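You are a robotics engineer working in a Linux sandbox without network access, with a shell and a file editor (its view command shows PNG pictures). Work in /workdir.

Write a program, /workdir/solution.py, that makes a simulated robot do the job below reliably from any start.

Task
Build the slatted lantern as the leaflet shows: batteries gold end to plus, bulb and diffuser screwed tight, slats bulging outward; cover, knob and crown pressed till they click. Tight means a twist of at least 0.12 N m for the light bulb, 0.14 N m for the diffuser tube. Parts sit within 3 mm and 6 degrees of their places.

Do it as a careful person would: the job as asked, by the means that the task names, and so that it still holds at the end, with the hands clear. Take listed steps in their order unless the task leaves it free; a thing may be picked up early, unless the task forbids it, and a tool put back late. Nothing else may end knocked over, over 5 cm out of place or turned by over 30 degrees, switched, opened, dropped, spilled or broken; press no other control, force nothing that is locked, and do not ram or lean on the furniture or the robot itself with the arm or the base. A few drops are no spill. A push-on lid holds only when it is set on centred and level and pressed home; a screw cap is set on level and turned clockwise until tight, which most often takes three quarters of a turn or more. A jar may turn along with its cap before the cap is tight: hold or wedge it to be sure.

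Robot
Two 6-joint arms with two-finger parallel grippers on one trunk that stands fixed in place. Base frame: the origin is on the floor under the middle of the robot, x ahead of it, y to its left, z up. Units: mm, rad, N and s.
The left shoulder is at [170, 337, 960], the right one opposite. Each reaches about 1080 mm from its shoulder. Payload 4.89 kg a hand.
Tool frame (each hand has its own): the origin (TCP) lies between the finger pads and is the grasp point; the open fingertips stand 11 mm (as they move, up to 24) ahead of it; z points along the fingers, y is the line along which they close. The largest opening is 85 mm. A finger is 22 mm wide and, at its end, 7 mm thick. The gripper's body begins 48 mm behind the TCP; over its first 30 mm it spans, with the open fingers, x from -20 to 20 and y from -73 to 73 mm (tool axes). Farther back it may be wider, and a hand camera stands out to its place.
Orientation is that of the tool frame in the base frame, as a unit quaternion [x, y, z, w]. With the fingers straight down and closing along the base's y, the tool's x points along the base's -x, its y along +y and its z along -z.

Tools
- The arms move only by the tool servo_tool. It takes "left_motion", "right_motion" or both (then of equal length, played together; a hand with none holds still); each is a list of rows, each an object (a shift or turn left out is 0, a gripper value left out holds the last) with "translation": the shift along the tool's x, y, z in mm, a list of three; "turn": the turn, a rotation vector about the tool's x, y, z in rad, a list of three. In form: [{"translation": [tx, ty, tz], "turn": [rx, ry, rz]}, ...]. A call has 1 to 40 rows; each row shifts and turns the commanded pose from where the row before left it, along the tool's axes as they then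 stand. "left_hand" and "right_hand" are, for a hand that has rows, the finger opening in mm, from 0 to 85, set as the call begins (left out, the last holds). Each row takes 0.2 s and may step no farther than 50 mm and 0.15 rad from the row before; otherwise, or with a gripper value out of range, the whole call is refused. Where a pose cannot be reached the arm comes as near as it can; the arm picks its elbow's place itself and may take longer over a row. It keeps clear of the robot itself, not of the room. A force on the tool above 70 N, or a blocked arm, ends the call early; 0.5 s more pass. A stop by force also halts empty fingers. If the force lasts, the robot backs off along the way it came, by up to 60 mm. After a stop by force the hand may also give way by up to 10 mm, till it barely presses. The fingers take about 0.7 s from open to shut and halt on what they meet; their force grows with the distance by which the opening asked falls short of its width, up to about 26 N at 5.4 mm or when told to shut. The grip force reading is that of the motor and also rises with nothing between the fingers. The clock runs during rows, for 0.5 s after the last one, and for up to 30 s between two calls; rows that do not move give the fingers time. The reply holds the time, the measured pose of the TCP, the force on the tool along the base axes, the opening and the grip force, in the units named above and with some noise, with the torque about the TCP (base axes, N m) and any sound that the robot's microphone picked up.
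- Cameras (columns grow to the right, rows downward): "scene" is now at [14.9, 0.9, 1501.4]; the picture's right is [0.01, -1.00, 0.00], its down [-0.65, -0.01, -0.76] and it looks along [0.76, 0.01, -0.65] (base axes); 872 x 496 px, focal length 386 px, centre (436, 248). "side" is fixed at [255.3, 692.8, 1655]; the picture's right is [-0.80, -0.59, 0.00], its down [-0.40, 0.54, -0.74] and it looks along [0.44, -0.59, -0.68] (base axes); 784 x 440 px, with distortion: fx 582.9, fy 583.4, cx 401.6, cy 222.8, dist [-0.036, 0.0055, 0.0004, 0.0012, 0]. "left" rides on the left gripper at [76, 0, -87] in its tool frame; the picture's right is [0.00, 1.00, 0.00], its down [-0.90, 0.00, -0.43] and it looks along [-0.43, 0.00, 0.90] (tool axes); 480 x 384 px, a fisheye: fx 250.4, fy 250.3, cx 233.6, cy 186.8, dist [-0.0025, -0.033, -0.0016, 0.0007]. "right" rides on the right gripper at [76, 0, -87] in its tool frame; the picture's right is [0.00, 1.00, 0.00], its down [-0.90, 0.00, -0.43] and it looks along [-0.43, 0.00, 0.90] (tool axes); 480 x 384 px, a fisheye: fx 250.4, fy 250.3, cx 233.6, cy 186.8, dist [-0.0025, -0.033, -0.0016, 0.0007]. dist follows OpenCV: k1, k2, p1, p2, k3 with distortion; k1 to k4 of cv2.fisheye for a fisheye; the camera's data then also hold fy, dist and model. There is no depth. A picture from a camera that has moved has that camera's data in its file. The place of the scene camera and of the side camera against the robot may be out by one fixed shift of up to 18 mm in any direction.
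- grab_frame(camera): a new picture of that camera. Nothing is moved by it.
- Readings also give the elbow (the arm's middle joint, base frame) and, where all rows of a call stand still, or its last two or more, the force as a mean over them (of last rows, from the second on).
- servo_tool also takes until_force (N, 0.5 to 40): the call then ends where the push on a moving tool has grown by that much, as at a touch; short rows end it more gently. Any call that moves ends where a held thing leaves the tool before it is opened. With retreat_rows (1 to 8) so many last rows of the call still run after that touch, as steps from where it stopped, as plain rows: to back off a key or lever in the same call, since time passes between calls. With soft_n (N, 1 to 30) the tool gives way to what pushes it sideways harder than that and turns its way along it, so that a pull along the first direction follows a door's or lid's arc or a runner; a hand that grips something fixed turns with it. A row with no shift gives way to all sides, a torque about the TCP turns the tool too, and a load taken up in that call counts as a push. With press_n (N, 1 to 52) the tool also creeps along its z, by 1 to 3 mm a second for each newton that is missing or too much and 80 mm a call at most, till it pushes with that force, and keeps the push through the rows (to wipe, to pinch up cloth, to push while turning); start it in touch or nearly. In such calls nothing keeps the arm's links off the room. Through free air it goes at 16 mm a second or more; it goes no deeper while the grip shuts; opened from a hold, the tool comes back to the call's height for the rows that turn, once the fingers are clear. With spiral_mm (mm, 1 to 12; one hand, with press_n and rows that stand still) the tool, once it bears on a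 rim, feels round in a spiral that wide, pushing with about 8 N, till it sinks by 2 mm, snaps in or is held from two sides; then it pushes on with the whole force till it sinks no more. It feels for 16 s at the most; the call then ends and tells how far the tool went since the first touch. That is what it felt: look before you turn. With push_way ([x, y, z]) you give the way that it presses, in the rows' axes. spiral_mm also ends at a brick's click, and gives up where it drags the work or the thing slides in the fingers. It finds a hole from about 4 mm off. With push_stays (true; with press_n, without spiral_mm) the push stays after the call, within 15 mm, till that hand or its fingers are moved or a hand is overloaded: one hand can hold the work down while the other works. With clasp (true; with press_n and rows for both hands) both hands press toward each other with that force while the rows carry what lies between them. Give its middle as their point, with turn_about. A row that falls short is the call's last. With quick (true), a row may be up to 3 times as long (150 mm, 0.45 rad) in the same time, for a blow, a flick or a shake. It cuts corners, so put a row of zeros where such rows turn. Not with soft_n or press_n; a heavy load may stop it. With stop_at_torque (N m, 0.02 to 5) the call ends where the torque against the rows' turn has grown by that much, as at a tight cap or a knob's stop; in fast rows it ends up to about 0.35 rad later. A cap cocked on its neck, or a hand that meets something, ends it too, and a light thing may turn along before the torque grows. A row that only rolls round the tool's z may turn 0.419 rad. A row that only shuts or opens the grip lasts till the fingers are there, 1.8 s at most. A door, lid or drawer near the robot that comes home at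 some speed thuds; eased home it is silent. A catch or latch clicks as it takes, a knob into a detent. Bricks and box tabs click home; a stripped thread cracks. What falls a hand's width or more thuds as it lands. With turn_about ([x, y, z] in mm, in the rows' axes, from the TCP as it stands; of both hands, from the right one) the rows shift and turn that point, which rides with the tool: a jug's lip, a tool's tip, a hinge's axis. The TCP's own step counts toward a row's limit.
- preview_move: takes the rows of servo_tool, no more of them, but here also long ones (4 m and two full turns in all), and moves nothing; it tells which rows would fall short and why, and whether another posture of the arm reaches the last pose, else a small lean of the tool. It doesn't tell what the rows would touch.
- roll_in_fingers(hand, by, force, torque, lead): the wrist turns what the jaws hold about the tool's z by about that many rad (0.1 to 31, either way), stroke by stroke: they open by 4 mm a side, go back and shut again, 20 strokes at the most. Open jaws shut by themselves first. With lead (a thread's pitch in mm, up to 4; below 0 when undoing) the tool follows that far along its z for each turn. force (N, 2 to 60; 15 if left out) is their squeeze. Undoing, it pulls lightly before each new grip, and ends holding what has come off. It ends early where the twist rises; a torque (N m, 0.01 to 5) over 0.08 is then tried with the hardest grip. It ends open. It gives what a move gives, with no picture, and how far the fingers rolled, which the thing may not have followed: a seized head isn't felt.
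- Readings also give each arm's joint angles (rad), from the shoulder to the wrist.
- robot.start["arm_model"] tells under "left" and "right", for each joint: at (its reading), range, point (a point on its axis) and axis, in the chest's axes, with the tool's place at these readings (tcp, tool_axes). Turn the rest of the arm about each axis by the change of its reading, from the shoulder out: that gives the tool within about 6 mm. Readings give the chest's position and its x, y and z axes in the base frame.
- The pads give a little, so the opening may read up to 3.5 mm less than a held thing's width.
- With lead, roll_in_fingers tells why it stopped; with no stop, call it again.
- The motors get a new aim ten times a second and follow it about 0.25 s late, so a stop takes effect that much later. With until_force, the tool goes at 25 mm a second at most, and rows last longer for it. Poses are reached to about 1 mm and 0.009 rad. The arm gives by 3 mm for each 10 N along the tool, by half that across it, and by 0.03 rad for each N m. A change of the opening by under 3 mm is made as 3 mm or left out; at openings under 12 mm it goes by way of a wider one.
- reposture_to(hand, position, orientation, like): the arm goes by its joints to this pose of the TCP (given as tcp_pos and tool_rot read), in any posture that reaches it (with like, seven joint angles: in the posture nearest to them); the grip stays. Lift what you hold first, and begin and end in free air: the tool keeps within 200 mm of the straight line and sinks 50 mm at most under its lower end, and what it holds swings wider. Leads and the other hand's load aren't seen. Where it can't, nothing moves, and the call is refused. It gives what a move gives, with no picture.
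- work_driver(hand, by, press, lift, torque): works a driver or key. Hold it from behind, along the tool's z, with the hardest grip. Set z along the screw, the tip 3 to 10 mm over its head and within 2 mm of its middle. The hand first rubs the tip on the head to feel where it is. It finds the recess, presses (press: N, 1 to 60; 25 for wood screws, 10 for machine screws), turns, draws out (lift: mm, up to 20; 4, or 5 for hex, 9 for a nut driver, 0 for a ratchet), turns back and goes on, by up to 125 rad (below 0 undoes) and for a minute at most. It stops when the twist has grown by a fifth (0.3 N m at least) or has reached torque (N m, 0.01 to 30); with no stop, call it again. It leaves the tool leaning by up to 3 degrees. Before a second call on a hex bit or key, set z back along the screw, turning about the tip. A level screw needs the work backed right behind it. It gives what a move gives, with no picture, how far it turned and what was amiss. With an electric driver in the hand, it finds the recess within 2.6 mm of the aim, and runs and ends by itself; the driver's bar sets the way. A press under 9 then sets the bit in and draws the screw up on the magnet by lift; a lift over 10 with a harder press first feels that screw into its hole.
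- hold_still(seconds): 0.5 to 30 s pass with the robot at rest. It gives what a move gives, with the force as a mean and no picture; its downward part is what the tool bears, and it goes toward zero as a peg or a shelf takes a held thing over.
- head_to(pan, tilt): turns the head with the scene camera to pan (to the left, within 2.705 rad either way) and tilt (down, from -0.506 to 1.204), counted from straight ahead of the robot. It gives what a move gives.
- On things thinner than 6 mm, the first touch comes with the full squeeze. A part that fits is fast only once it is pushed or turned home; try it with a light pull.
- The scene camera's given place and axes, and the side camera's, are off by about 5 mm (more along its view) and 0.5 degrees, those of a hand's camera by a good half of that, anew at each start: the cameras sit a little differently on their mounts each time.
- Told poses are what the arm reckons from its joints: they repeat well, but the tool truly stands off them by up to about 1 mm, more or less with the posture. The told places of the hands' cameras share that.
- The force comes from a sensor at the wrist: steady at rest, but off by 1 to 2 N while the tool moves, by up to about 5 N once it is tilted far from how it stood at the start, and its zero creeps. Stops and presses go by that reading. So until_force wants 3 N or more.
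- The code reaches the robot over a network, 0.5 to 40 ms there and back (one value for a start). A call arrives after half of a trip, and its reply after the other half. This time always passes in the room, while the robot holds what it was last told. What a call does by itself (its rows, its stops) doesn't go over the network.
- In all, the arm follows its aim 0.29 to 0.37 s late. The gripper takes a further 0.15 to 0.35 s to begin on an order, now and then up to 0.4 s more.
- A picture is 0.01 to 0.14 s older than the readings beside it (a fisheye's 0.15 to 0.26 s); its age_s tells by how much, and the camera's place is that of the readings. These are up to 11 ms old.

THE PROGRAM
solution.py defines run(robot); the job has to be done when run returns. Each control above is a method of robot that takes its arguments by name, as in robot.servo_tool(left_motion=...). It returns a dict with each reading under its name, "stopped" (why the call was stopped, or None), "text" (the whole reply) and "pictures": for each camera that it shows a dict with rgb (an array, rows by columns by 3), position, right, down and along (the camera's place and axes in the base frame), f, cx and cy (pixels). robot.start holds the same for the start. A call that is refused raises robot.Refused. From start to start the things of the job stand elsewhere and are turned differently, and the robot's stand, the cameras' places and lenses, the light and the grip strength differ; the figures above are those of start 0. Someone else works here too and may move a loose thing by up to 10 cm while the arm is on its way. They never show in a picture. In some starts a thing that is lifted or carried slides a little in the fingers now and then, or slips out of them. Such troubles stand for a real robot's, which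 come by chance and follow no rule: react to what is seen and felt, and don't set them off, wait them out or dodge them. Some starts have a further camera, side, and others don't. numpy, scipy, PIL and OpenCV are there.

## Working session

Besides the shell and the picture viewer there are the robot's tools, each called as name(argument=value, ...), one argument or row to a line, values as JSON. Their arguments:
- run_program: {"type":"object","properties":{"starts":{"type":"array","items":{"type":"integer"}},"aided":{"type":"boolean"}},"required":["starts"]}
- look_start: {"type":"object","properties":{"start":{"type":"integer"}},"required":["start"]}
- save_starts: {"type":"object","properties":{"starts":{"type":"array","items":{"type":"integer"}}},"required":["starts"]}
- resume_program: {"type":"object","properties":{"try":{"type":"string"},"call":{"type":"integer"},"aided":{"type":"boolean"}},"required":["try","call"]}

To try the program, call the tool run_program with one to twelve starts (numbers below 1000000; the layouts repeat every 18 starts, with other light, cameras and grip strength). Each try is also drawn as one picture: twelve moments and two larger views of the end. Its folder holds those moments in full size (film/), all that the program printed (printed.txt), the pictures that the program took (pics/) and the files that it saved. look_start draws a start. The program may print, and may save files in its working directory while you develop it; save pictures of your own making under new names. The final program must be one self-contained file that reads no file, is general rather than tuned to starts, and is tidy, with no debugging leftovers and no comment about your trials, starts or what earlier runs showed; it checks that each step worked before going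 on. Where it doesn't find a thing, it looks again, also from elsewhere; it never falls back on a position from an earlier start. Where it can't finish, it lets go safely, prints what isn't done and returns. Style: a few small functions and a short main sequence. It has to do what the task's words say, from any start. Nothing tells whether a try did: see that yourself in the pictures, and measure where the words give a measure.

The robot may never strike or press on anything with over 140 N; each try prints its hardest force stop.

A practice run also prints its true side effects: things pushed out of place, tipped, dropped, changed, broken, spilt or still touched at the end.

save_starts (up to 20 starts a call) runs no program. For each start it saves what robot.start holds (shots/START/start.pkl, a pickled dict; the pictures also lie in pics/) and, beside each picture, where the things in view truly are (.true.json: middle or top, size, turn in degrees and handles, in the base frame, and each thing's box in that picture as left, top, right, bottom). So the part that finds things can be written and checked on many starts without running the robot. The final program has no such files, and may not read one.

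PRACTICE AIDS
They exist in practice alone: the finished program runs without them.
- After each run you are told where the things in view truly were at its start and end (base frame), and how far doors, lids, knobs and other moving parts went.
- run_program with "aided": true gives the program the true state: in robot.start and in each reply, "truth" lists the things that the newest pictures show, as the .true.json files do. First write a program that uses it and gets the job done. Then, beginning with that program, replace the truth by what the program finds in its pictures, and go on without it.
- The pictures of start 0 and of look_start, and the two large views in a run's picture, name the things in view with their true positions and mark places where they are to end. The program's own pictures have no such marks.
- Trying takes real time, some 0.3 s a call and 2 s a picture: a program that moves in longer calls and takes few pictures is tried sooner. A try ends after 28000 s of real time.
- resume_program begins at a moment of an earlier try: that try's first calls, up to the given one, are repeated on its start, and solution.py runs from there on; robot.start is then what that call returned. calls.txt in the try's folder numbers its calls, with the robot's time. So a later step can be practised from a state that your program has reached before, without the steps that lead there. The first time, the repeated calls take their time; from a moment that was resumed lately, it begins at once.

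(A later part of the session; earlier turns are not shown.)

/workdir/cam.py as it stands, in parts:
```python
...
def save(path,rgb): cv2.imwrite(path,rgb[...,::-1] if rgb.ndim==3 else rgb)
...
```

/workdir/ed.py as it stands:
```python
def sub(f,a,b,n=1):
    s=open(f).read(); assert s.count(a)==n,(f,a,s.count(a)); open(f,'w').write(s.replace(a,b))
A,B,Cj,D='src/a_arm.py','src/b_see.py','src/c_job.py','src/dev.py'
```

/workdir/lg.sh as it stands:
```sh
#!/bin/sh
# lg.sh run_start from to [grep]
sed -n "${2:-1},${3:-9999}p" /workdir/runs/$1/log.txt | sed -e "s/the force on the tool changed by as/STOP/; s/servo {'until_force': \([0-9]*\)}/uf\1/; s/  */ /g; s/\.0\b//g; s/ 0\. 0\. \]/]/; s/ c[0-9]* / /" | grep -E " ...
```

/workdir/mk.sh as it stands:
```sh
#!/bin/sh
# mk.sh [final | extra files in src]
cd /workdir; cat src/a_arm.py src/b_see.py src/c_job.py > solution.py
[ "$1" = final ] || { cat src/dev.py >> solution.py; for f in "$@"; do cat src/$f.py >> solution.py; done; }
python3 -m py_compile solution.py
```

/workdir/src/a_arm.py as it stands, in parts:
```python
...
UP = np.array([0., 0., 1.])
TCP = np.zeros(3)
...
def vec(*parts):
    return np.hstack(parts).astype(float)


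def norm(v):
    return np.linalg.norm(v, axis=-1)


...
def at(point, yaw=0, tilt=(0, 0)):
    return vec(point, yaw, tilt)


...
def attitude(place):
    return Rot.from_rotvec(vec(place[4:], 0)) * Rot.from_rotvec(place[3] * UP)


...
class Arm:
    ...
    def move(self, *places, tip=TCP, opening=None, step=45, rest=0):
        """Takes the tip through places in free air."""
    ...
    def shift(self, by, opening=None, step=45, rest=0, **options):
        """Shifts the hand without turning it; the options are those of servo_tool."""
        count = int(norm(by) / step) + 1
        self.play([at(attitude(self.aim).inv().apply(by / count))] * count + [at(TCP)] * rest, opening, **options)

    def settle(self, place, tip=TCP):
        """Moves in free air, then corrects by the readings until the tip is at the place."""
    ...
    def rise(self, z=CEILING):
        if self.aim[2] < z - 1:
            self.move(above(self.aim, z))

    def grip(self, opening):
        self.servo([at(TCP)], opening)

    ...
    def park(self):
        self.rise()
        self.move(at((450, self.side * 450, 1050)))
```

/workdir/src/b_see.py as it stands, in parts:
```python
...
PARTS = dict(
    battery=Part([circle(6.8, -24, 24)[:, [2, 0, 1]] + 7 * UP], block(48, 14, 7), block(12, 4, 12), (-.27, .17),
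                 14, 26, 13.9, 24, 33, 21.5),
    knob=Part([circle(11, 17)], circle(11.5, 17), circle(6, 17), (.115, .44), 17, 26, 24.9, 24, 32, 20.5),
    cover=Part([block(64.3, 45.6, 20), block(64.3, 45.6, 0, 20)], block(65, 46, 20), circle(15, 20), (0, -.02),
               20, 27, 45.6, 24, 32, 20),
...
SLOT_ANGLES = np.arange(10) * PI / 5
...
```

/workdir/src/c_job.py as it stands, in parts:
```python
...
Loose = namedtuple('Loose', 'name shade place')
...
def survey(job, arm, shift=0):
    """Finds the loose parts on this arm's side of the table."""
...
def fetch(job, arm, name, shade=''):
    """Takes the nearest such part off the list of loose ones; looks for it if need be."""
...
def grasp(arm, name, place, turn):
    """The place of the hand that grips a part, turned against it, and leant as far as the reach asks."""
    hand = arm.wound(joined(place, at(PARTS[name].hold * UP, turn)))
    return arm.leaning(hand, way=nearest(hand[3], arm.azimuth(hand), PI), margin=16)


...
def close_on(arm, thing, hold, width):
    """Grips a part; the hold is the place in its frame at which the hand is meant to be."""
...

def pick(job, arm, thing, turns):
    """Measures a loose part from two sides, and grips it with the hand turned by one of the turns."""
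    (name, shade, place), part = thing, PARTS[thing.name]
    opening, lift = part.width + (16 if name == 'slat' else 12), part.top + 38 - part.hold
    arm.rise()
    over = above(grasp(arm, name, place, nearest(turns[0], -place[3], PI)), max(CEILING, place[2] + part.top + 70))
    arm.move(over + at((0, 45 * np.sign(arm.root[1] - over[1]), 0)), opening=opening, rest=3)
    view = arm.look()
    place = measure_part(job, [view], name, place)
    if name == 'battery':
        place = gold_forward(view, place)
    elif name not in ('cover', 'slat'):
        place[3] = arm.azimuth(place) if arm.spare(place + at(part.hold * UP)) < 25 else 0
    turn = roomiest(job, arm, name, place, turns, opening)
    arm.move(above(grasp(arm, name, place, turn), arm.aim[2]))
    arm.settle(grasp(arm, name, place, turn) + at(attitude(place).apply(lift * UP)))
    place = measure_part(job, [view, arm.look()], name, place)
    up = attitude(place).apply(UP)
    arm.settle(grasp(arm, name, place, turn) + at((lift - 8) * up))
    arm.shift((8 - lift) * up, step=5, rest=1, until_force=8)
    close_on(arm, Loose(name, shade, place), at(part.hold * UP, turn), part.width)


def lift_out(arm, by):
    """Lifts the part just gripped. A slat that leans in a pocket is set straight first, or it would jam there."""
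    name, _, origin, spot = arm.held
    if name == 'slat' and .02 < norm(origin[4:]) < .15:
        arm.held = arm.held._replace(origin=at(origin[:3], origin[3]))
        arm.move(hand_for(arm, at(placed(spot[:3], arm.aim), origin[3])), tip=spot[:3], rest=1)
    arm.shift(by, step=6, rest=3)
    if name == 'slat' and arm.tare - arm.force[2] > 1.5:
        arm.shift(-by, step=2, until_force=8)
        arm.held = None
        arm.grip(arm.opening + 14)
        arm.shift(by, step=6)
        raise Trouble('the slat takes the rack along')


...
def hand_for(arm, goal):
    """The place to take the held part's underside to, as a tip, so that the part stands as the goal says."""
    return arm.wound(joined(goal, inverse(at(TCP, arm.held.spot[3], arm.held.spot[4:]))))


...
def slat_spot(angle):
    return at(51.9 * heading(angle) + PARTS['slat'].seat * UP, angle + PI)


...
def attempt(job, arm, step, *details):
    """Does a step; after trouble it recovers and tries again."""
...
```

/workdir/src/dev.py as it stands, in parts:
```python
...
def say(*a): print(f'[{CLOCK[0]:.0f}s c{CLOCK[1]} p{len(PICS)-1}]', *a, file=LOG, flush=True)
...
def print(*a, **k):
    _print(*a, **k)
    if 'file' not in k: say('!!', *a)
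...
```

```bash
cd /workdir; grep -n "met something" runs/031_start76/log.txt | head -3; n=$(grep -n "met something" runs/031_start76/log.txt | head -1 | cut -d: -f1); ./lg.sh 031_start76 $((n-45)) $((n+40)); grep -n "def hand_cloud" -A22 src/b_see.py; grep -n "def hand_bodies" -A14 src/b_see.py; grep -n "slat" src/b_see.py | head -30
```

```text
40:[381s c262 p54] !! fit_slat2: the fingers met something on the way to the slat
45:[415s c292 p61] !! fit_slat2: the fingers met something on the way to the slat
50:[446s c319 p68] !! fit_slat2: the fingers met something on the way to the slat
47:def hand_cloud(opening):
48-    return cloud(hand_bodies(opening) + [circle(45, 78, 190), block(70, 44, 68, 110, middle=(-68, 0))])
49-
50-
51-@lru_cache(None)
52-def part_cloud(name):
53-    return cloud([np.vstack([body, body * [1, 1, 0]]) for body in PARTS[name].shape])
54-
55-
56-# plan: the outline that is searched for; skin: points that show the tint; hold: the TCP's height in the grip;
57-# hover: the room left under the part, should it slide down in the fingers;
58-# rim, seat: the height over the base's underside at which the part meets its mount, and at which it is home.
59-Part = namedtuple('Part', 'shape plan skin tint top hold width hover rim seat')
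60-PARTS = dict(
61-    battery=Part([circle(6.8, -24, 24)[:, [2, 0, 1]] + 7 * UP], block(48, 14, 7), block(12, 4, 12), (-.27, .17),
62-                 14, 26, 13.9, 24, 33, 21.5),
63-    knob=Part([circle(11, 17)], circle(11.5, 17), circle(6, 17), (.115, .44), 17, 26, 24.9, 24, 32, 20.5),
64-    cover=Part([block(64.3, 45.6, 20), block(64.3, 45.6, 0, 20)], block(65, 46, 20), circle(15, 20), (0, -.02),
65-               20, 27, 45.6, 24, 32, 20),
66-    ring=Part([circle(23.75, 12), circle(14.9, 12)], circle(23.75, 12), circle(19, 12), (0, -.02),
67-              12, 23.5, 46.8, 24, 66, 48),
68-    bulb=Part([ball(17.4, 50.7)], circle(18, 51), circle(8, 58), (0, 0), 68, 48, 34.4, 30, 62.5, 46),
69-    tube=Part([circle(28.1, 129), circle(25.1, 129), circle(28.1, 0, 129)], circle(27, 129), circle(26.5, 129),
25:def hand_bodies(opening):
26-    """The gripper's body, the fingers and their links."""
27-    bodies, back = [block(42, 90, 50, 68)], opening ** 2 / 600
28-    for side in (-1, 1):
29-        bodies.append(block(23, 9, 20, back - 25, middle=(0, side * (opening / 2 + 4))))
30-        bodies.append(np.vstack([block(26, 24, 11 + back, middle=(0, side * (opening / 2 + 14))),
31-                                 block(36, 54, 55, 65, middle=(0, side * 45))]))
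32-    return bodies
33-
34-
35-def cloud(bodies):
36-    """Points a few mm apart all over convex bodies."""
37-    points = []
38-    for corners in np.vstack([body[ConvexHull(body).simplices] for body in bodies]):
39-        count = int(norm(corners - np.roll(corners, 1, 0)).max() / 3) + 1
20:    """A slat: its straight edge is at +x, its bulge at -x."""
73:    slat=Part([block(10.4, 5, 143), blade()], None, np.array([(-4, 0, z) for z in range(100, 136, 5)]), (.125, .14),
84:    slat=Lying([blade()], [PI / 2, -PI / 2], [66, 80, 54, 95, 110, 25]))
277:def search_slats(views, box, z, count):
278:    """The places in the box at which all views show wood all over an upright slat's face."""
297:    """For slats with these middles and turns, how much more wood than other things they cover in the views."""
305:    """Of each group of slats, those that cover most wood."""
311:def search_fallen_slats(views, shade, box, z):
312:    """Scored places of a slat in any attitude, by a random search round the spots at which the views show wood."""sed: invalid option -- '5'
Usage: sed [OPTION]... {script-only-if-no-other-script} [input-file]...

  -n, --quiet, --silent
                 suppress automatic printing of pattern space
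      --debug
                 annotate program execution
  -e script, --expression=script
                 add the script to the commands to be executed
  -f script-file, --file=script-file
                 add the contents of script-file to the commands to be executed
  --follow-symlinks
                 follow symlinks when processing in place
  -i[SUFFIX], --in-place[=SUFFIX]
                 edit files in place (makes backup if SUFFIX supplied)
  -l N, --line-length=N
                 specify the desired line-wrap length for the 'l' command
  --posix
                 disable all GNU extensions.
  -E, -r, --regexp-extended
                 use extended regular expressions in the script
                 (for portability use POSIX -E).
  -s, --separate
                 consider files as separate rather than as a single,
                 continuous long stream.
      --sandbox
                 operate in sandbox mode (disable e/r/w commands).
  -u, --unbuffered
                 load minimal amounts of data from the input files and flush
                 the output buffers more often
  -z, --null-data
                 separate lines by NUL characters
      --help     display this help and exit
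      --version  output version information and exit

If no -e, --expression, -f, or --file option is given, then the first
non-option argument is taken as the sed script to interpret.  All
remaining arguments are names of input files; if no input files are
specified, then the standard input is read.

GNU sed home page: <https://www.gnu.org/software/sed/>.
General help using GNU software: <https://www.gnu.org/gethelp/>.
```

```bash
cd /workdir; ./lg.sh 031_start76 20 56; cat src/dev.py; tail -30 runs/031_start76/printed.txt | cut -c1-200; sed -n 255,266p runs/031_start76/calls.txt | cut -c1-250
```

```text
[198s p33] lifted slat lean [0.08 0. ] load [np.float64(0.2)]
[207s p33] carried to z 75
[207s p34] base [788.7 12.17] 0.0232 0.94 
[215s p35] base [788.78 12.36] 0.0227 0.93 
[231s p35] touch [-0. 0.5 -0.2] S
[238s p35] dip [ 0.4 -0.4 -6.4] 
[241s p35] in -16.3
[255s p35] pressed 4 off -1.2
[255s p35] DONE fit_slat pale 0
[269s p37] part slat [791.98 240.83 744.67 -0.01 -0. ] 0.82 true [780, 241, 815] y-180 t0
[290s p40] survey psl[792 243] psl[892 243] psl[891 331] dsl[792 197] dsl[892 199] dsl[893 154] psl[891 287] dsl[791 330]
[300s p42] part slat [792.39 241.42 744.67 -0.01 0.08] 0.81 true [781, 235, 815] y-180 t5
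[317s p42] lifted slat lean [0.08 0. ] load [np.float64(1.6)]
[317s p42] !! fit_slat2: the slat takes the rack along
[326s p44] base [789.45 12.43] 0.0232 0.97 
[326s p44] find_base [789.45 12.43 740.67 0.02]
[332s p47] survey psl[791 242] psl[892 242] psl[891 331] dsl[792 197] psl[891 286] dsl[892 198] dsl[892 154] dsl[791 330] dsl[792 285]
[344s p49] part slat [791.63 241.68 744.67 -0.01 -0. ] 0.88 true [780, 242, 815] y180 t0
[365s p52] survey psl[791 240] psl[891 331] psl[891 243] dsl[792 198] dsl[892 155] dsl[892 198] psl[891 287] dsl[791 331] dsl[791 285]
[373s p54] part slat [791.74 240.5 744.67 -0. -0.09] 0.92 true [780, 247, 815] y-180 t5
[381s p54] !! fit_slat2: the fingers met something on the way to the slat
[390s p56] base [789.26 12.54] 0.0227 0.96 
[390s p56] find_base [789.26 12.54 740.67 0.02]
[396s p59] survey psl[791 241] psl[892 243] psl[891 331] dsl[792 198] dsl[893 198] psl[891 287] dsl[893 154] dsl[791 330] dsl[791 285]
[407s p61] part slat [792.07 240.76 744.67 -0. -0.09] 0.90 true [780, 247, 815] y-180 t5
[415s p61] !! fit_slat2: the fingers met something on the way to the slat
[424s p63] base [789.23 12.28] 0.0232 0.96 
[424s p63] find_base [789.23 12.28 740.67 0.02]
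[430s p66] survey psl[891 243] psl[791 243] psl[890 331] dsl[792 198] dsl[892 198] psl[891 287] dsl[893 154] dsl[791 331] dsl[791 287]
[438s p68] part slat [792.12 240.24 744.67 -0.02 -0.09] 0.88 true [780, 247, 815] y-180 t5
[446s p68] !! fit_slat2: the fingers met something on the way to the slat
[455s p70] base [789.2 12.51] 0.0233 0.96 
[455s p70] find_base [789.2 12.51 740.67 0.02]
[461s p73] survey psl[791 245] psl[892 242] psl[891 331] dsl[792 198] dsl[892 198] psl[891 286] dsl[893 154] dsl[791 330] dsl[792 285]
[472s p75] part slat [791.61 240.94 744.67 -0.02 -0.09] 0.90 true [780, 247, 815] y-180 t5
[479s p75] !! fit_slat2: the fingers met something on the way to the slat
[489s p77] base [789. 12.54] 0.024 0.97 


# ---- development wrapper (not part of the final program)
import pickle, time, traceback
np.set_printoptions(precision=2, suppress=True, linewidth=200)
LOG, PICS, TRUTH, CLOCK = open('log.txt', 'w'), [], [[]], [0, 0]
def say(*a): print(f'[{CLOCK[0]:.0f}s c{CLOCK[1]} p{len(PICS)-1}]', *a, file=LOG, flush=True)
class Spy:
    def __init__(s, robot): s.r = robot; s.start = robot.start; s.Refused = robot.Refused
    def __getattr__(s, name):
        def call(**kw):
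            r = getattr(s.r, name)(**kw); CLOCK[0] = r.get('time', CLOCK[0]); CLOCK[1] += 1
            if r.get('truth'): TRUTH[0] = r['truth']
            r.pop('truth', None)
            odd = {k: v for k, v in kw.items() if 'motion' not in k and '_hand' not in k}
            if name != 'grab_frame' and (r.get('stopped') and 'until_force' not in odd or r.get('heard') or odd and 'until_force' not in odd or 'out of reach' in r['text']):
                h = 'left' if 'left_motion' in kw or kw.get('hand') == 'left' else 'right'
                say('   ', name[:5], odd, vec(r[h + '_tcp_pos']), 'F', vec(r[h + '_wrist_force']), 'Tz', r[h + '_ft_torque'][2], 'w', r[h + '_opening'], (r.get('stopped') or '').split(': ')[-1][:36], r.get('heard') or '', 'OOR' * ('out of reach' in r['text']), r.get('fingers rolled', ''))
            return r
        return call
def true_of(name, p):
    T = [t for t in TRUTH[0] if name in t['name'].split()[-1]]
    if not T: return ''
    t = min(T, key=lambda t: norm(vec(t['centre'][:2]) - p[:2])); return f"true {t['centre']} y{t['yaw']:.0f} t{t['tilt']}"
_look = Arm.look
def look(s):
    v = _look(s); PICS.append(dict(pic=dict(v.picture, rgb=cv2.imencode('.png', v.picture['rgb'])[1]), mount=s.mount.copy(), w=s.opening, place=s.place, held=s.held and tuple(s.held), truth=TRUTH[0], arm=s.name, base=JOB[0].base, fitted=list(JOB[0].fitted), loose=[tuple(t) for t in JOB[0].loose], caller=traceback.extract_stack()[-2].name)); return v
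Arm.look = look
JOB = [None]
def wrap(name, after):
    f = globals()[name]
    def g(*a, **k):
        r = f(*a, **k); after(r, *a); return r
    g.__name__ = name; globals()[name] = g
wrap('calibrate', lambda r, job, arm: say('calibrated', arm.name, job.base[:4], arm.mount * [1, 1, 1, 100, 100, 100]))
wrap('survey', lambda r, job, arm, *a: say('survey', ' '.join(f'{str(sh)[:1]}{n[:2]}{p[:2].round().astype(int)}' for n, sh, p in job.loose if ('slat' in n) == (arm.name == 'left'))))
wrap('measure_base', lambda r, job, arm, v: say('  base', job.base[:2], round(job.base[3], 4), f'{agreement([v], SLOTS + [SOCKET, PLATE], job.base):.2f}', '' if r else 'LOST'))
wrap('find_base', lambda r, job, arm: say('find_base', job.base[:4]))
wrap('measure_part', lambda r, job, v, n, p: len(v) > 1 and say('  part', n, r[:5], f'{agreement(v[-1:], PARTS[n].shape, r):.2f}', true_of(n, r)))
def carried(r, job, arm, goal): say('  carried to z', round(placed(arm.held.spot[:3], arm.place)[2] - job.base[2]))
wrap('carry', carried)
wrap('dip', lambda r, arm, place, d, f, h=9: say('  dip' if h < 5 else '  touch', (r - place[:3]).round(1), 'S' * bool(arm.stopped)))
wrap('tube_top', lambda r, job, arm: say('  tube top', r[:3] - job.base[:3]))
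wrap('feel_in', lambda r, arm, place, *a: say('  in' if r else '  NOT in', round(placed(arm.held.spot[:3], arm.place)[2] - place[2], 1)))
wrap('tighten', lambda r, *a: say('  twist', round(r, 2)))
wrap('press', lambda r, arm, point, force: say('  pressed', force, 'off', round(r, 1)))
def fell(r, job, views, name, shade, *a):
    c = vec(-10.3, 0, 71.5) if name == 'slat' else PARTS[name].top / 2 * UP
    say('  fallen', name, shade, len(r))
    for p in r[:3]: say('   guess', round(agreement(views, fallen_shape(name, p), p), 2), round(likeness(views, name, shade, p), 2), placed(c, p).round(), 'tilt', round(np.degrees(norm(p[4:]))), true_of(name, placed(c, p)))
wrap('find_fallen', fell)
_close = close_on
def close_on(arm, thing, hold, width):
    off = joined(inverse(arm.place), joined(thing.place, hold))
    try: _close(arm, thing, hold, width)
    finally:
        if 'pick' != traceback.extract_stack()[-2].name: say('  close', arm.name, 'hold', hold[:3].round(), 'off', off, 'w', round(width, 1), arm.opening, 'hand', arm.place.round(1))
wrap('hand_over', lambda r, g, t, c: say('  handed', t.force, true_of(t.held.name, t.place)))
wrap('look_closer', lambda r, job, arm, views, t, hand: say('  closer', *(['NONE'] if r is None else [(r - t.place)[:3].round(), 'L', round(likeness(views[-4:], t.name, t.shade, r), 2), round(agreement(views[-2:], fallen_shape(t.name, r), r), 2)])))
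wrap('measure_held', lambda r, job, arm: say('  held spot', arm.held.spot, true_of(arm.held.name, arm.place)))
wrap('drag_free', lambda r, job, arm, place, hold: say('  dragged', placed(hold[:3] * [1, 0, 1], place).round(), 'to', arm.place[:2].round()))
_lift = lift_out
def lift_out(arm, by):
    h = arm.held; _shift = arm.shift; f = []
    def shift(*a, **k): _shift(*a, **k); f.append(round(arm.tare - arm.force[2], 1))
    arm.shift = shift
    try: _lift(arm, by)
    finally: del arm.shift; say('  lifted', h.name, 'lean', h.origin[4:], 'load', f[:1])
wrap('retrieve', lambda r, job, arm: say('RETRIEVED', bool(arm.held)))
for n in ('fit_battery', 'fit_cap', 'fit_ring', 'fit_bulb', 'fit_tube', 'fit_slat', 'fit_crown', 'draw_near'):
    wrap(n, lambda r, job, *a, n=n: say('DONE', n, *[x for x in a if isinstance(x, (str, float))]))
_print = print
def print(*a, **k):
    _print(*a, **k)
    if 'file' not in k: say('!!', *a)
_init = Job.__init__
def init(s, robot): _init(s, robot); JOB[0] = s
Job.__init__ = init
_run = run
def run(robot):
    try: _run(Spy(robot))
    finally: pickle.dump(PICS, open('pics.pkl', 'wb'))
fit_slat2: the fingers met something on the way to the slat
fit_slat2: the fingers met something on the way to the slat
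fit_slat2: the fingers met something on the way to the slat
fit_slat2: the fingers met something on the way to the slat
fit_slat2: the fingers met something on the way to the slat
fit_slat2: the fingers met something on the way to the slat
fit_slat2: the fingers met something on the way to the slat
fit_slat2: the fingers met something on the way to the slat
fit_slat2: the fingers met something on the way to the slat
fit_slat2: the fingers met something on the way to the slat
fit_slat2: the fingers met something on the way to the slat
fit_slat2: the fingers met something on the way to the slat
fit_slat2: the fingers met something on the way to the slat
fit_slat2: the fingers met something on the way to the slat
fit_slat2: the fingers met something on the way to the slat
fit_slat2: the fingers met something on the way to the slat
fit_slat2: the fingers met something on the way to the slat
fit_slat2: the fingers met something on the way to the slat
fit_slat2: the fingers met something on the way to the slat
fit_slat2: the fingers met something on the way to the slat
fit_slat2: the fingers met something on the way to the slat
fit_slat2: the fingers met something on the way to the slat
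fit_slat2: the fingers met something on the way to the slat
fit_slat2: the fingers met something on the way to the slat
fit_slat2: the fingers met something on the way to the slat
fit_slat2: the fingers met something on the way to the slat
fit_slat2: the fingers met something on the way to the slat
fit_slat2: the fingers met something on the way to the slat
fit_slat2: the fingers met something on the way to the slat
Not done: fit_slat2 did not work. Missing: ['battery', 'knob', 'cover', 'ring', 'bulb', 'tube', 'crown', 'slat']
255 373.1 s servo_tool
256 373.1 s grab_frame
257 374.5 s servo_tool
258 375.7 s servo_tool
259 376.9 s servo_tool
260 378.1 s servo_tool
261 379.3 s servo_tool
262 380.8 s servo_tool
263 382.0 s servo_tool
264 383.1 s servo_tool
265 384.3 s servo_tool
266 385.1 s servo_tool
```

```bash
cd /workdir; sed -n 1,24p src/b_see.py; sed -n 69,86p src/b_see.py
cat > src/expG.py <<'EOF'

def build(job):
    arm = job.left; place = vec(791.74, 240.5, 744.67, 0, -.09, 0); part = PARTS['slat']; lift = part.top + 38 - part.hold
    _servo = arm.servo
    def servo(rows, opening=None, **o):
        _servo(rows, opening, **o); say('servo', len(rows), o, 'at', arm.place, 'aim', arm.aim, 'F', arm.force, 'w', arm.opening, arm.stopped[:60])
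    arm.servo = servo
    up = attitude(place).apply(UP); say('goal', grasp(arm, 'slat', place, 0), arm.place, arm.force)
    arm.settle(grasp(arm, 'slat', place, 0) + at((lift - 8) * up))
    arm.shift((8 - lift) * up, step=5, rest=1, until_force=8)
    job.robot.grab_frame(camera='left'); job.robot.grab_frame(camera='scene')
EOF
./mk.sh expG
```

```text
# ---------------------------------------------------------------- the parts
# A shape is a list of convex bodies, each given by its corners.

def circle(radius, *heights, middle=(0, 0)):
    return np.array([radius * heading(a) + vec(middle, z) for z in heights for a in np.arange(48) * PI / 24])


def block(length, width, *heights, middle=(0, 0)):
    corners = [(i * length / 2, j * width / 2, 0) for i in (-1, 1) for j in (-1, 1)]
    return np.array([vec(middle, z) + corner for z in heights for corner in corners])


def ball(radius, height):
    return np.vstack([circle(radius * np.cos(a), height + radius * np.sin(a)) for a in np.linspace(-1.5, 1.5, 25)])


def blade():
    """A slat: its straight edge is at +x, its bulge at -x."""
    widths = {0: 20, **{z: 31 - .0035 * (z - 66) ** 2 for z in np.linspace(33, 143, 21)}}
    return np.array([(x, y, z) for z, width in widths.items() for x in (5.2, 5.2 - width) for y in (-2.5, 2.5)])


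    tube=Part([circle(28.1, 129), circle(25.1, 129), circle(28.1, 0, 129)], circle(27, 129), circle(26.5, 129),
              (.025, .04), 129, 110, 56.2, 40, 60, 34.5),
    crown=Part([circle(68.6, 13), circle(14.8, 22, 36)], circle(68.6, 13), circle(50, 13), (.135, .165),
               36, 42, 29.6, 24, 162, 157),
    slat=Part([block(10.4, 5, 143), blade()], None, np.array([(-4, 0, z) for z in range(100, 136, 5)]), (.125, .14),
              143, 129, 4.8, 40, 36, 20))
SHADES = dict(pale=.08, dark=-.065)
SLAT_MIDDLE = vec(-8, 0, 68)
SLAT_SKIN = cloud([blade()])[::17] - SLAT_MIDDLE

# The long parts lying on their sides. pitches: their turns about x; grips: the heights at which they may be taken.
Lying = namedtuple('Lying', 'shape pitches grips')
LYING = dict(
    bulb=Lying([ball(17.4, 50.7), np.vstack([ball(11.3, 29), circle(7.5, 17)]), circle(6.3, 5.5, 18)], [1.43], [53]),
    tube=Lying([circle(28.1, 0, 129)], [PI / 2], [65, 85, 105, 20]),
    slat=Lying([blade()], [PI / 2, -PI / 2], [66, 80, 54, 95, 110, 25]))

# The base's frame lies under the lantern's axis, with x away from the battery end.
```

resume_program(
  try="031_start76",
  call=255,
)

```text
start 76: the program ran to its end; ended at 381 s after 8 calls; force stops 0; side effects: sl slat is still touched; picture: runs/032_start76/film.png
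truly, at the start (base frame, mm): lantern base middle [844.0, 10.0, 773.0], turned -86.0 degrees; pale slat middle [879.0, 327.0, 816.0], turned 180.0 degrees; dark slat middle [879.0, 197.0, 816.0], turned -180.0 degrees; pale slat middle [879.0, 285.0, 816.0], turned -180.0 degrees; dark slat middle [879.0, 153.0, 816.0], turned -180.0 degrees; pale slat middle [879.0, 241.0, 816.0], turned -180.0 degrees; dark slat middle [779.0, 327.0, 816.0], turned 180.0 degrees; pale slat middle [779.0, 239.0, 816.0], turned 180.0 degrees; dark slat middle [779.0, 285.0, 816.0], turned -180.0 degrees; pale slat middle [779.0, 153.0, 816.0], turned -180.0 degrees; dark slat middle [779.0, 195.0, 816.0], turned 180.0 degrees; reflector ring middle [795.0, -188.0, 750.0], turned -90.0 degrees; lantern battery middle [782.0, -372.0, 751.0], turned -90.0 degrees; lantern battery middle [732.0, -372.0, 751.0], turned -90.0 degrees; battery cover middle [772.0, -278.0, 754.0], turned 146.0 degrees; dimmer knob middle [732.0, -188.0, 752.0], turned -90.0 degrees
truly, at the end (base frame, mm): lantern base middle [760.0, 12.0, 773.0], turned -89.0 degrees; pale slat middle [880.0, 324.0, 815.0], turned -180.0 degrees; dark slat middle [880.0, 192.0, 815.0], turned -180.0 degrees; pale slat middle [880.0, 280.0, 815.0], turned -180.0 degrees; dark slat middle [880.0, 148.0, 815.0], turned -180.0 degrees; pale slat middle [880.0, 236.0, 815.0], turned -180.0 degrees; dark slat middle [780.0, 324.0, 815.0], turned -180.0 degrees; pale slat middle [780.0, 247.0, 815.0], turned -180.0 degrees; dark slat middle [780.0, 280.0, 815.0], turned -180.0 degrees; pale slat middle [851.0, 12.0, 832.0], turned 1.0 degrees; dark slat middle [780.0, 192.0, 815.0], turned -180.0 degrees; reflector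 ring middle [795.0, -188.0, 750.0], turned -90.0 degrees; lantern battery middle [782.0, -372.0, 751.0], turned -90.0 degrees; lantern battery middle [732.0, -372.0, 751.0], turned -90.0 degrees; battery cover middle [772.0, -278.0, 754.0], turned 146.0 degrees; dimmer knob middle [732.0, -188.0, 752.0], turned -90.0 degrees
```

```bash
cd /workdir; cat runs/032_start76/log.txt | cut -c1-220
```

```text
[0s c0 p-1] goal [791.74 252.09 873.15   0.    -0.09   0.  ] [792.   256.9  924.7   -0.01  -0.1   -0.  ] [ 0.  -0.1 -0.4]
[374s c1 p-1] servo 3 {} at [791.7  255.4  917.     0.    -0.09  -0.  ] aim [791.74 256.05 916.97  -0.    -0.09   0.  ] F [0.8 0.1 0.2] w 20.6 
[376s c2 p-1] servo 3 {} at [792.   256.8  917.1    0.    -0.09  -0.  ] aim [791.78 256.7  916.94  -0.    -0.09   0.  ] F [ 0.4 -0.2  0. ] w 20.6 
[377s c3 p-1] servo 3 {} at [790.8  255.5  917.1    0.    -0.09  -0.  ] aim [791.52 255.95 916.81  -0.    -0.09   0.  ] F [ 0.9 -0.5  0. ] w 20.6 
[378s c4 p-1] servo 3 {} at [792.   256.5  916.2    0.    -0.09  -0.  ] aim [792.46 256.5  916.68  -0.    -0.09   0.  ] F [-0.3 -0.1  0.3] w 20.6 
[379s c5 p-1] servo 3 {} at [791.9  255.2  917.4    0.    -0.09  -0.  ] aim [792.2  256.04 917.45  -0.    -0.09   0.  ] F [ 0.1  0.  -0.5] w 20.6 
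[381s c6 p-1] servo 10 {'until_force': 8} at [792.1  254.3  906.7    0.    -0.09  -0.  ] aim [792.1  254.3  906.7    0.    -0.09  -0.  ] F [ 0.1 -0.6  1.3] w 20.6 stopped in row 5 (left hand): the force on the tool chang
```

```bash
cd /workdir; ls runs/032_start76 runs/032_start76/pics runs/032_start76/film; cat runs/032_start76/calls.txt | tail -9
```

```text
runs/032_start76:
calls.txt
film
film.png
log.txt
pics
pics.pkl
printed.txt
solution.py

runs/032_start76/film:
00_0s.png
01_29s.png
02_52s.png
03_77s.png
04_97s.png
05_123s.png
06_147s.png
07_186s.png
08_227s.png
09_282s.png
10_332s.png
11_381s.png

runs/032_start76/pics:
300_left.json
300_left.png
301_scene.json
301_scene.png
255 373.1 s servo_tool
256 374.4 s servo_tool
257 375.6 s servo_tool
258 376.8 s servo_tool
259 378.0 s servo_tool
260 379.2 s servo_tool
261 380.6 s servo_tool
262 380.7 s grab_frame
263 380.7 s grab_frame
```

```bash
cd /workdir; python3 -c "
from PIL import Image
a=Image.open('runs/032_start76/pics/300_left.png').convert('RGB'); b=Image.open('runs/032_start76/pics/301_scene.png').convert('RGB')
a=a.crop((120,150,360,384)).resize((720,702),Image.LANCZOS); print(b.size)
b=b.crop((250,130,430,305)).resize((720,702),Image.LANCZOS)
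c=Image.new('RGB',(1440,702)); c.paste(a,(0,0)); c.paste(b,(720,0)); c.save('v.png')"
```

```text
(872, 496)
```

View /workdir/v.png

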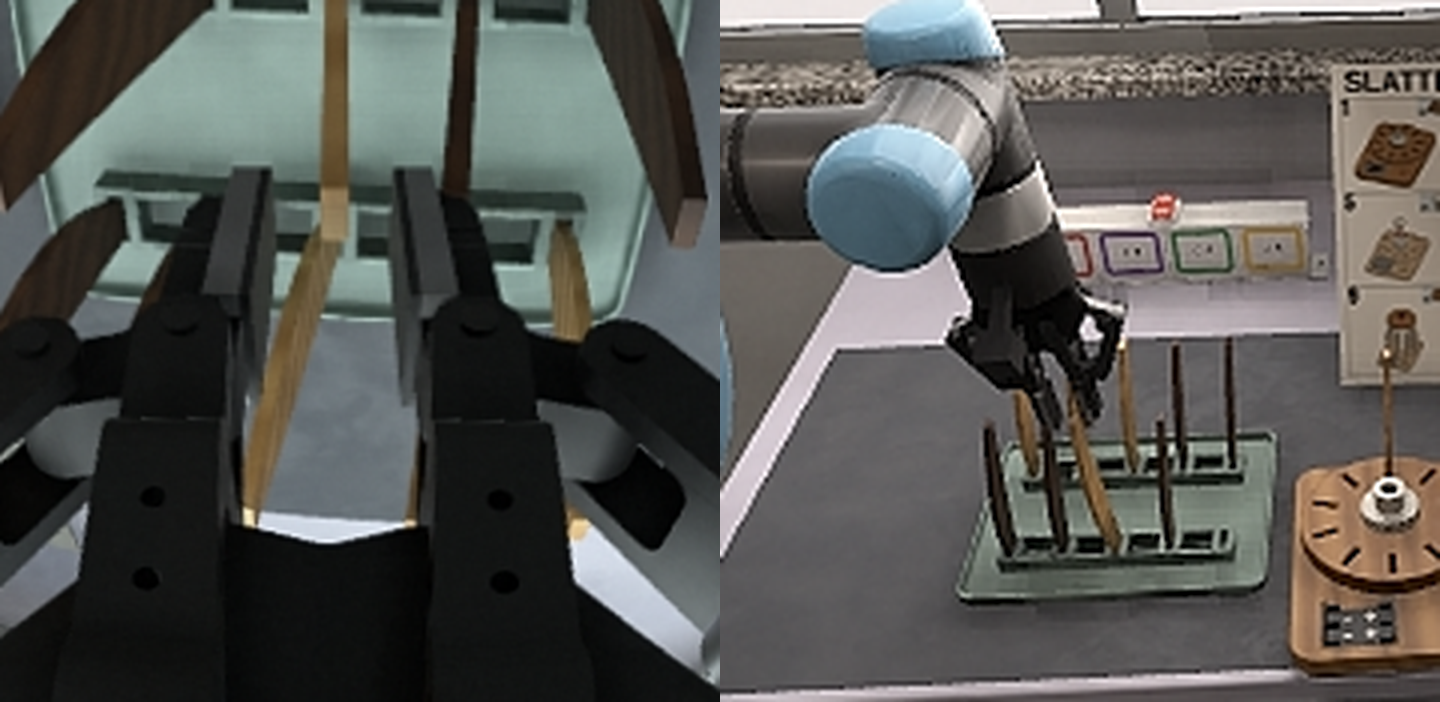

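```bash
cd /workdir; head -12 runs/031_start76/log.txt | grep calibrated; python3 - <<'EOF'
from ed import *
sub(Cj,"""    up = attitude(place).apply(UP)
    arm.settle(grasp(arm, name, place, turn) + at((lift - 8) * up))
    arm.shift((8 - lift) * up, step=5, rest=1, until_force=8)
    close_on(arm, Loose(name, shade, place), at(part.hold * UP, turn), part.width)
""","""    arm.settle(grasp(arm, name, place, turn) + at(attitude(place).apply((lift - 8) * UP)))
    if name == 'slat' and norm(place[4:]) > .04:
        place, lift = nudge_upright(arm, place, lift - 22), lift - 14
    arm.shift(attitude(place).apply((8 - lift) * UP), step=5, rest=1, until_force=8)
    close_on(arm, Loose(name, shade, place), at(part.hold * UP, turn), part.width)
""")
sub(Cj,"""def pick(job, arm, thing, turns):
""","""def nudge_upright(arm, place, lift):
    \"\"\"Moves a leaning slat's top between the open fingertips away from the next slat; gives its upright place.\"\"\"
    upright = at(place[:3], place[3])
    for pose in place, upright:
        arm.move(grasp(arm, 'slat', pose, 0) + at(attitude(pose).apply(lift * UP)), step=4, rest=2)
    return upright


def pick(job, arm, thing, turns):
""")
sub(Cj,"arm.tare - arm.force[2] > 1.5","arm.tare - arm.force[2] > 2.4")
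EOF
grep -n "calibrated left" runs/031_start76/log.txt
```

```text
[24s c16 p6] calibrated left [871.86  11.97 740.96   0.07] [ 1.23  2.94 -1.83 -0.57  0.44 -0.67]
[58s c38 p16] calibrated right [871.33  11.84 740.67   0.07] [-0.11 -1.74 -0.07 -0.39  0.45  0.14]
2:[24s c16 p6] calibrated left [871.86  11.97 740.96   0.07] [ 1.23  2.94 -1.83 -0.57  0.44 -0.67]
```

```bash
cd /workdir; cat > src/expG.py <<'EOF'

def build(job):
    left = job.left; left.mount = vec(1.23, 2.94, -1.83, -.0057, .0044, -.0067)
    job.base = at((789.45, 12.43, 740.67), .0232); job.home = at((871.86, 11.97, 740.96), .07); job.front, job.middle = 732, 800
    job.fitted.append(('slat', slat_spot(0)))
    survey(job, left); job.pockets = [t.place for t in job.loose]
    r = np.random.default_rng(3); _fit = fit_slat; first = [1]
    def fit_slat2(job, shade, angle):
        if not first:
            thing = fetch(job, left, 'slat', shade); pick(job, left, thing, [0]); h = left.held
            left.move(hand_for(left, h.origin + at(TCP, 0, (r.choice([-.07, .07]), 0))), tip=h.spot[:3], rest=2)
            left.held = None; left.grip(24); left.rise(); survey(job, left)
        first.clear()
        _fit(job, shade, angle)
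    for k, shade in zip((2, 4, 6, 8, 1, 3), ['pale'] * 4 + ['dark'] * 2):
        attempt(job, left, fit_slat2, shade, SLOT_ANGLES[k])
    left.park()
EOF
./mk.sh expG
```

```text
(no output)
```

resume_program(
  try="031_start76",
  call=255,
)

```text
start 76: the program ran to its end; ended at 1068 s after 454 calls; force stops 0; side effects: none; picture: runs/033_start76/film.png
truly, at the start (base frame, mm): lantern base middle [844.0, 10.0, 773.0], turned -86.0 degrees; pale slat middle [879.0, 327.0, 816.0], turned 180.0 degrees; dark slat middle [879.0, 197.0, 816.0], turned -180.0 degrees; pale slat middle [879.0, 285.0, 816.0], turned -180.0 degrees; dark slat middle [879.0, 153.0, 816.0], turned -180.0 degrees; pale slat middle [879.0, 241.0, 816.0], turned -180.0 degrees; dark slat middle [779.0, 327.0, 816.0], turned 180.0 degrees; pale slat middle [779.0, 239.0, 816.0], turned 180.0 degrees; dark slat middle [779.0, 285.0, 816.0], turned -180.0 degrees; pale slat middle [779.0, 153.0, 816.0], turned -180.0 degrees; dark slat middle [779.0, 195.0, 816.0], turned 180.0 degrees; reflector ring middle [795.0, -188.0, 750.0], turned -90.0 degrees; lantern battery middle [782.0, -372.0, 751.0], turned -90.0 degrees; lantern battery middle [732.0, -372.0, 751.0], turned -90.0 degrees; battery cover middle [772.0, -278.0, 754.0], turned 146.0 degrees; dimmer knob middle [732.0, -188.0, 752.0], turned -90.0 degrees
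truly, at the end (base frame, mm): lantern base middle [761.0, 12.0, 773.0], turned -89.0 degrees; pale slat middle [811.0, -47.0, 832.0], turned -71.0 degrees; dark slat middle [768.0, 72.0, 831.0], turned 109.0 degrees; pale slat middle [738.0, -26.0, 831.0], turned -143.0 degrees; dark slat middle [838.0, 52.0, 832.0], turned 37.0 degrees; pale slat middle [736.0, 47.0, 832.0], turned 145.0 degrees; dark slat middle [781.0, 325.0, 815.0], turned 180.0 degrees; pale slat middle [805.0, 73.0, 832.0], turned 73.0 degrees; dark slat middle [781.0, 286.0, 815.0], turned 180.0 degrees; pale slat middle [851.0, 13.0, 831.0], turned 1.0 degrees; dark slat middle [780.0, 204.0, 815.0], turned 180.0 degrees; reflector ring middle [795.0, -188.0, 750.0], turned -90.0 degrees; lantern battery middle [782.0, -372.0, 751.0], turned -90.0 degrees; lantern battery middle [732.0, -372.0, 751.0], turned -90.0 degrees; battery cover middle [772.0, -278.0, 754.0], turned 146.0 degrees; dimmer knob middle [732.0, -188.0, 752.0], turned -90.0 degrees
fit_slat2: the slat is not where it was seen
```

```bash
cd /workdir; ./lg.sh 033_start76 1 200 'part|lifted|!!|DONE|survey|RETR'
```

```text
[381s p2] survey psl[791 241] psl[892 243] psl[891 331] dsl[792 198] dsl[892 198] dsl[892 154] psl[891 287] dsl[791 331]
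[392s p4] part slat [791.9 240.32 744.67 -0.02 -0.09] 0.89 
[408s p4] lifted slat lean [0. 0.] load [np.float64(0)]
[463s p6] DONE fit_slat pale 1.2566370614359172
[475s p8] part slat [891.68 241.84 744.67 -0.01 0.08] 0.83 
[501s p11] survey psl[892 243] dsl[791 285] psl[891 331] dsl[792 198] dsl[892 198] psl[891 287] dsl[893 154] dsl[791 331]
[512s p13] part slat [891.54 242.02 744.67 -0.01 0.07] 0.84 
[527s p13] lifted slat lean [0. 0.] load [np.float64(1.1)]
[586s p15] DONE fit_slat pale 2.5132741228718345
[597s p17] part slat [891.52 286.3 744.67 -0.01 0.08] 0.82 
[622s p20] survey dsl[791 286] psl[891 286] psl[891 332] dsl[792 199] dsl[893 199] dsl[893 154] dsl[791 332]
[633s p22] part slat [891.37 285.57 744.67 -0.01 -0.09] 0.92 
[648s p22] lifted slat lean [0. 0.] load [np.float64(0.7)]
[706s p24] DONE fit_slat pale 3.7699111843077517
[710s p25] !! fit_slat2: the slat is not where it was seen
[725s p30] survey dsl[791 285] psl[891 330] dsl[792 198] dsl[893 199] dsl[893 155] dsl[791 331]
[736s p32] part slat [891.73 329.71 744.67 -0.02 -0.09] 0.92 
[757s p35] survey dsl[791 286] psl[891 331] dsl[893 198] dsl[792 198] dsl[893 155] dsl[791 331]
[763s p37] part slat [892.64 329.09 744.67 -0.03 -0.08] 0.89 
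[779s p37] lifted slat lean [0. 0.] load [np.float64(0.6)]
[844s p39] DONE fit_slat pale 5.026548245743669
[854s p41] part slat [891.67 153.56 744.67 -0.01 0.08] 0.85 
[875s p44] survey dsl[791 286] dsl[792 198] dsl[892 198] dsl[892 153] dsl[791 331]
[886s p46] part slat [891.74 152.76 744.67 -0.02 -0.07] 0.91 
[902s p46] lifted slat lean [0. 0.] load [np.float64(0.7)]
[954s p48] DONE fit_slat dark 0.6283185307179586
[967s p50] part slat [791.72 197.92 744.67 -0.02 0.08] 0.76 
[986s p53] survey dsl[791 286] dsl[892 199] dsl[792 331]
[994s p55] part slat [891.86 198.58 744.67 -0.01 0.08] 0.84 
[1010s p55] lifted slat lean [0. 0.] load [np.float64(0.3)]
[1064s p57] DONE fit_slat dark 1.8849555921538759
```

```bash
cd /workdir; cp -r src src_v8; ./mk.sh final; cp solution.py final_v8.py; awk 'length>120' solution.py | wc -l; wc -l solution.py; grep -n "print(\|open(\|#" solution.py; python3 -m pyflakes solution.py 2>/dev/null | head
```

```text
0
1527 solution.py
30:# ---------------------------------------------------------------- geometry
82:# ---------------------------------------------------------------- the arms
202:# ---------------------------------------------------------------- the parts
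203:# A shape is a list of convex bodies, each given by its corners.
255:# plan: the outline that is searched for; skin: points that show the tint; hold: the TCP's height in the grip;
256:# hover: the room left under the part, should it slide down in the fingers;
257:# rim, seat: the height over the base's underside at which the part meets its mount, and at which it is home.
278:# The long parts lying on their sides. pitches: their turns about x; grips: the heights at which they may be taken.
285:# The base's frame lies under the lantern's axis, with x away from the battery end.
296:# ---------------------------------------------------------------- the pictures
530:# ---------------------------------------------------------------- finding things
711:# ---------------------------------------------------------------- handling things
1005:# ---------------------------------------------------------------- the steps
1129:# ---------------------------------------------------------------- after trouble
1461:            print(f'{step.__name__}: {trouble}')
1465:# ---------------------------------------------------------------- the job
1523:        print(f'Not done: {trouble}. Missing:', [name for name in PARTS if job.missing(name)])
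```

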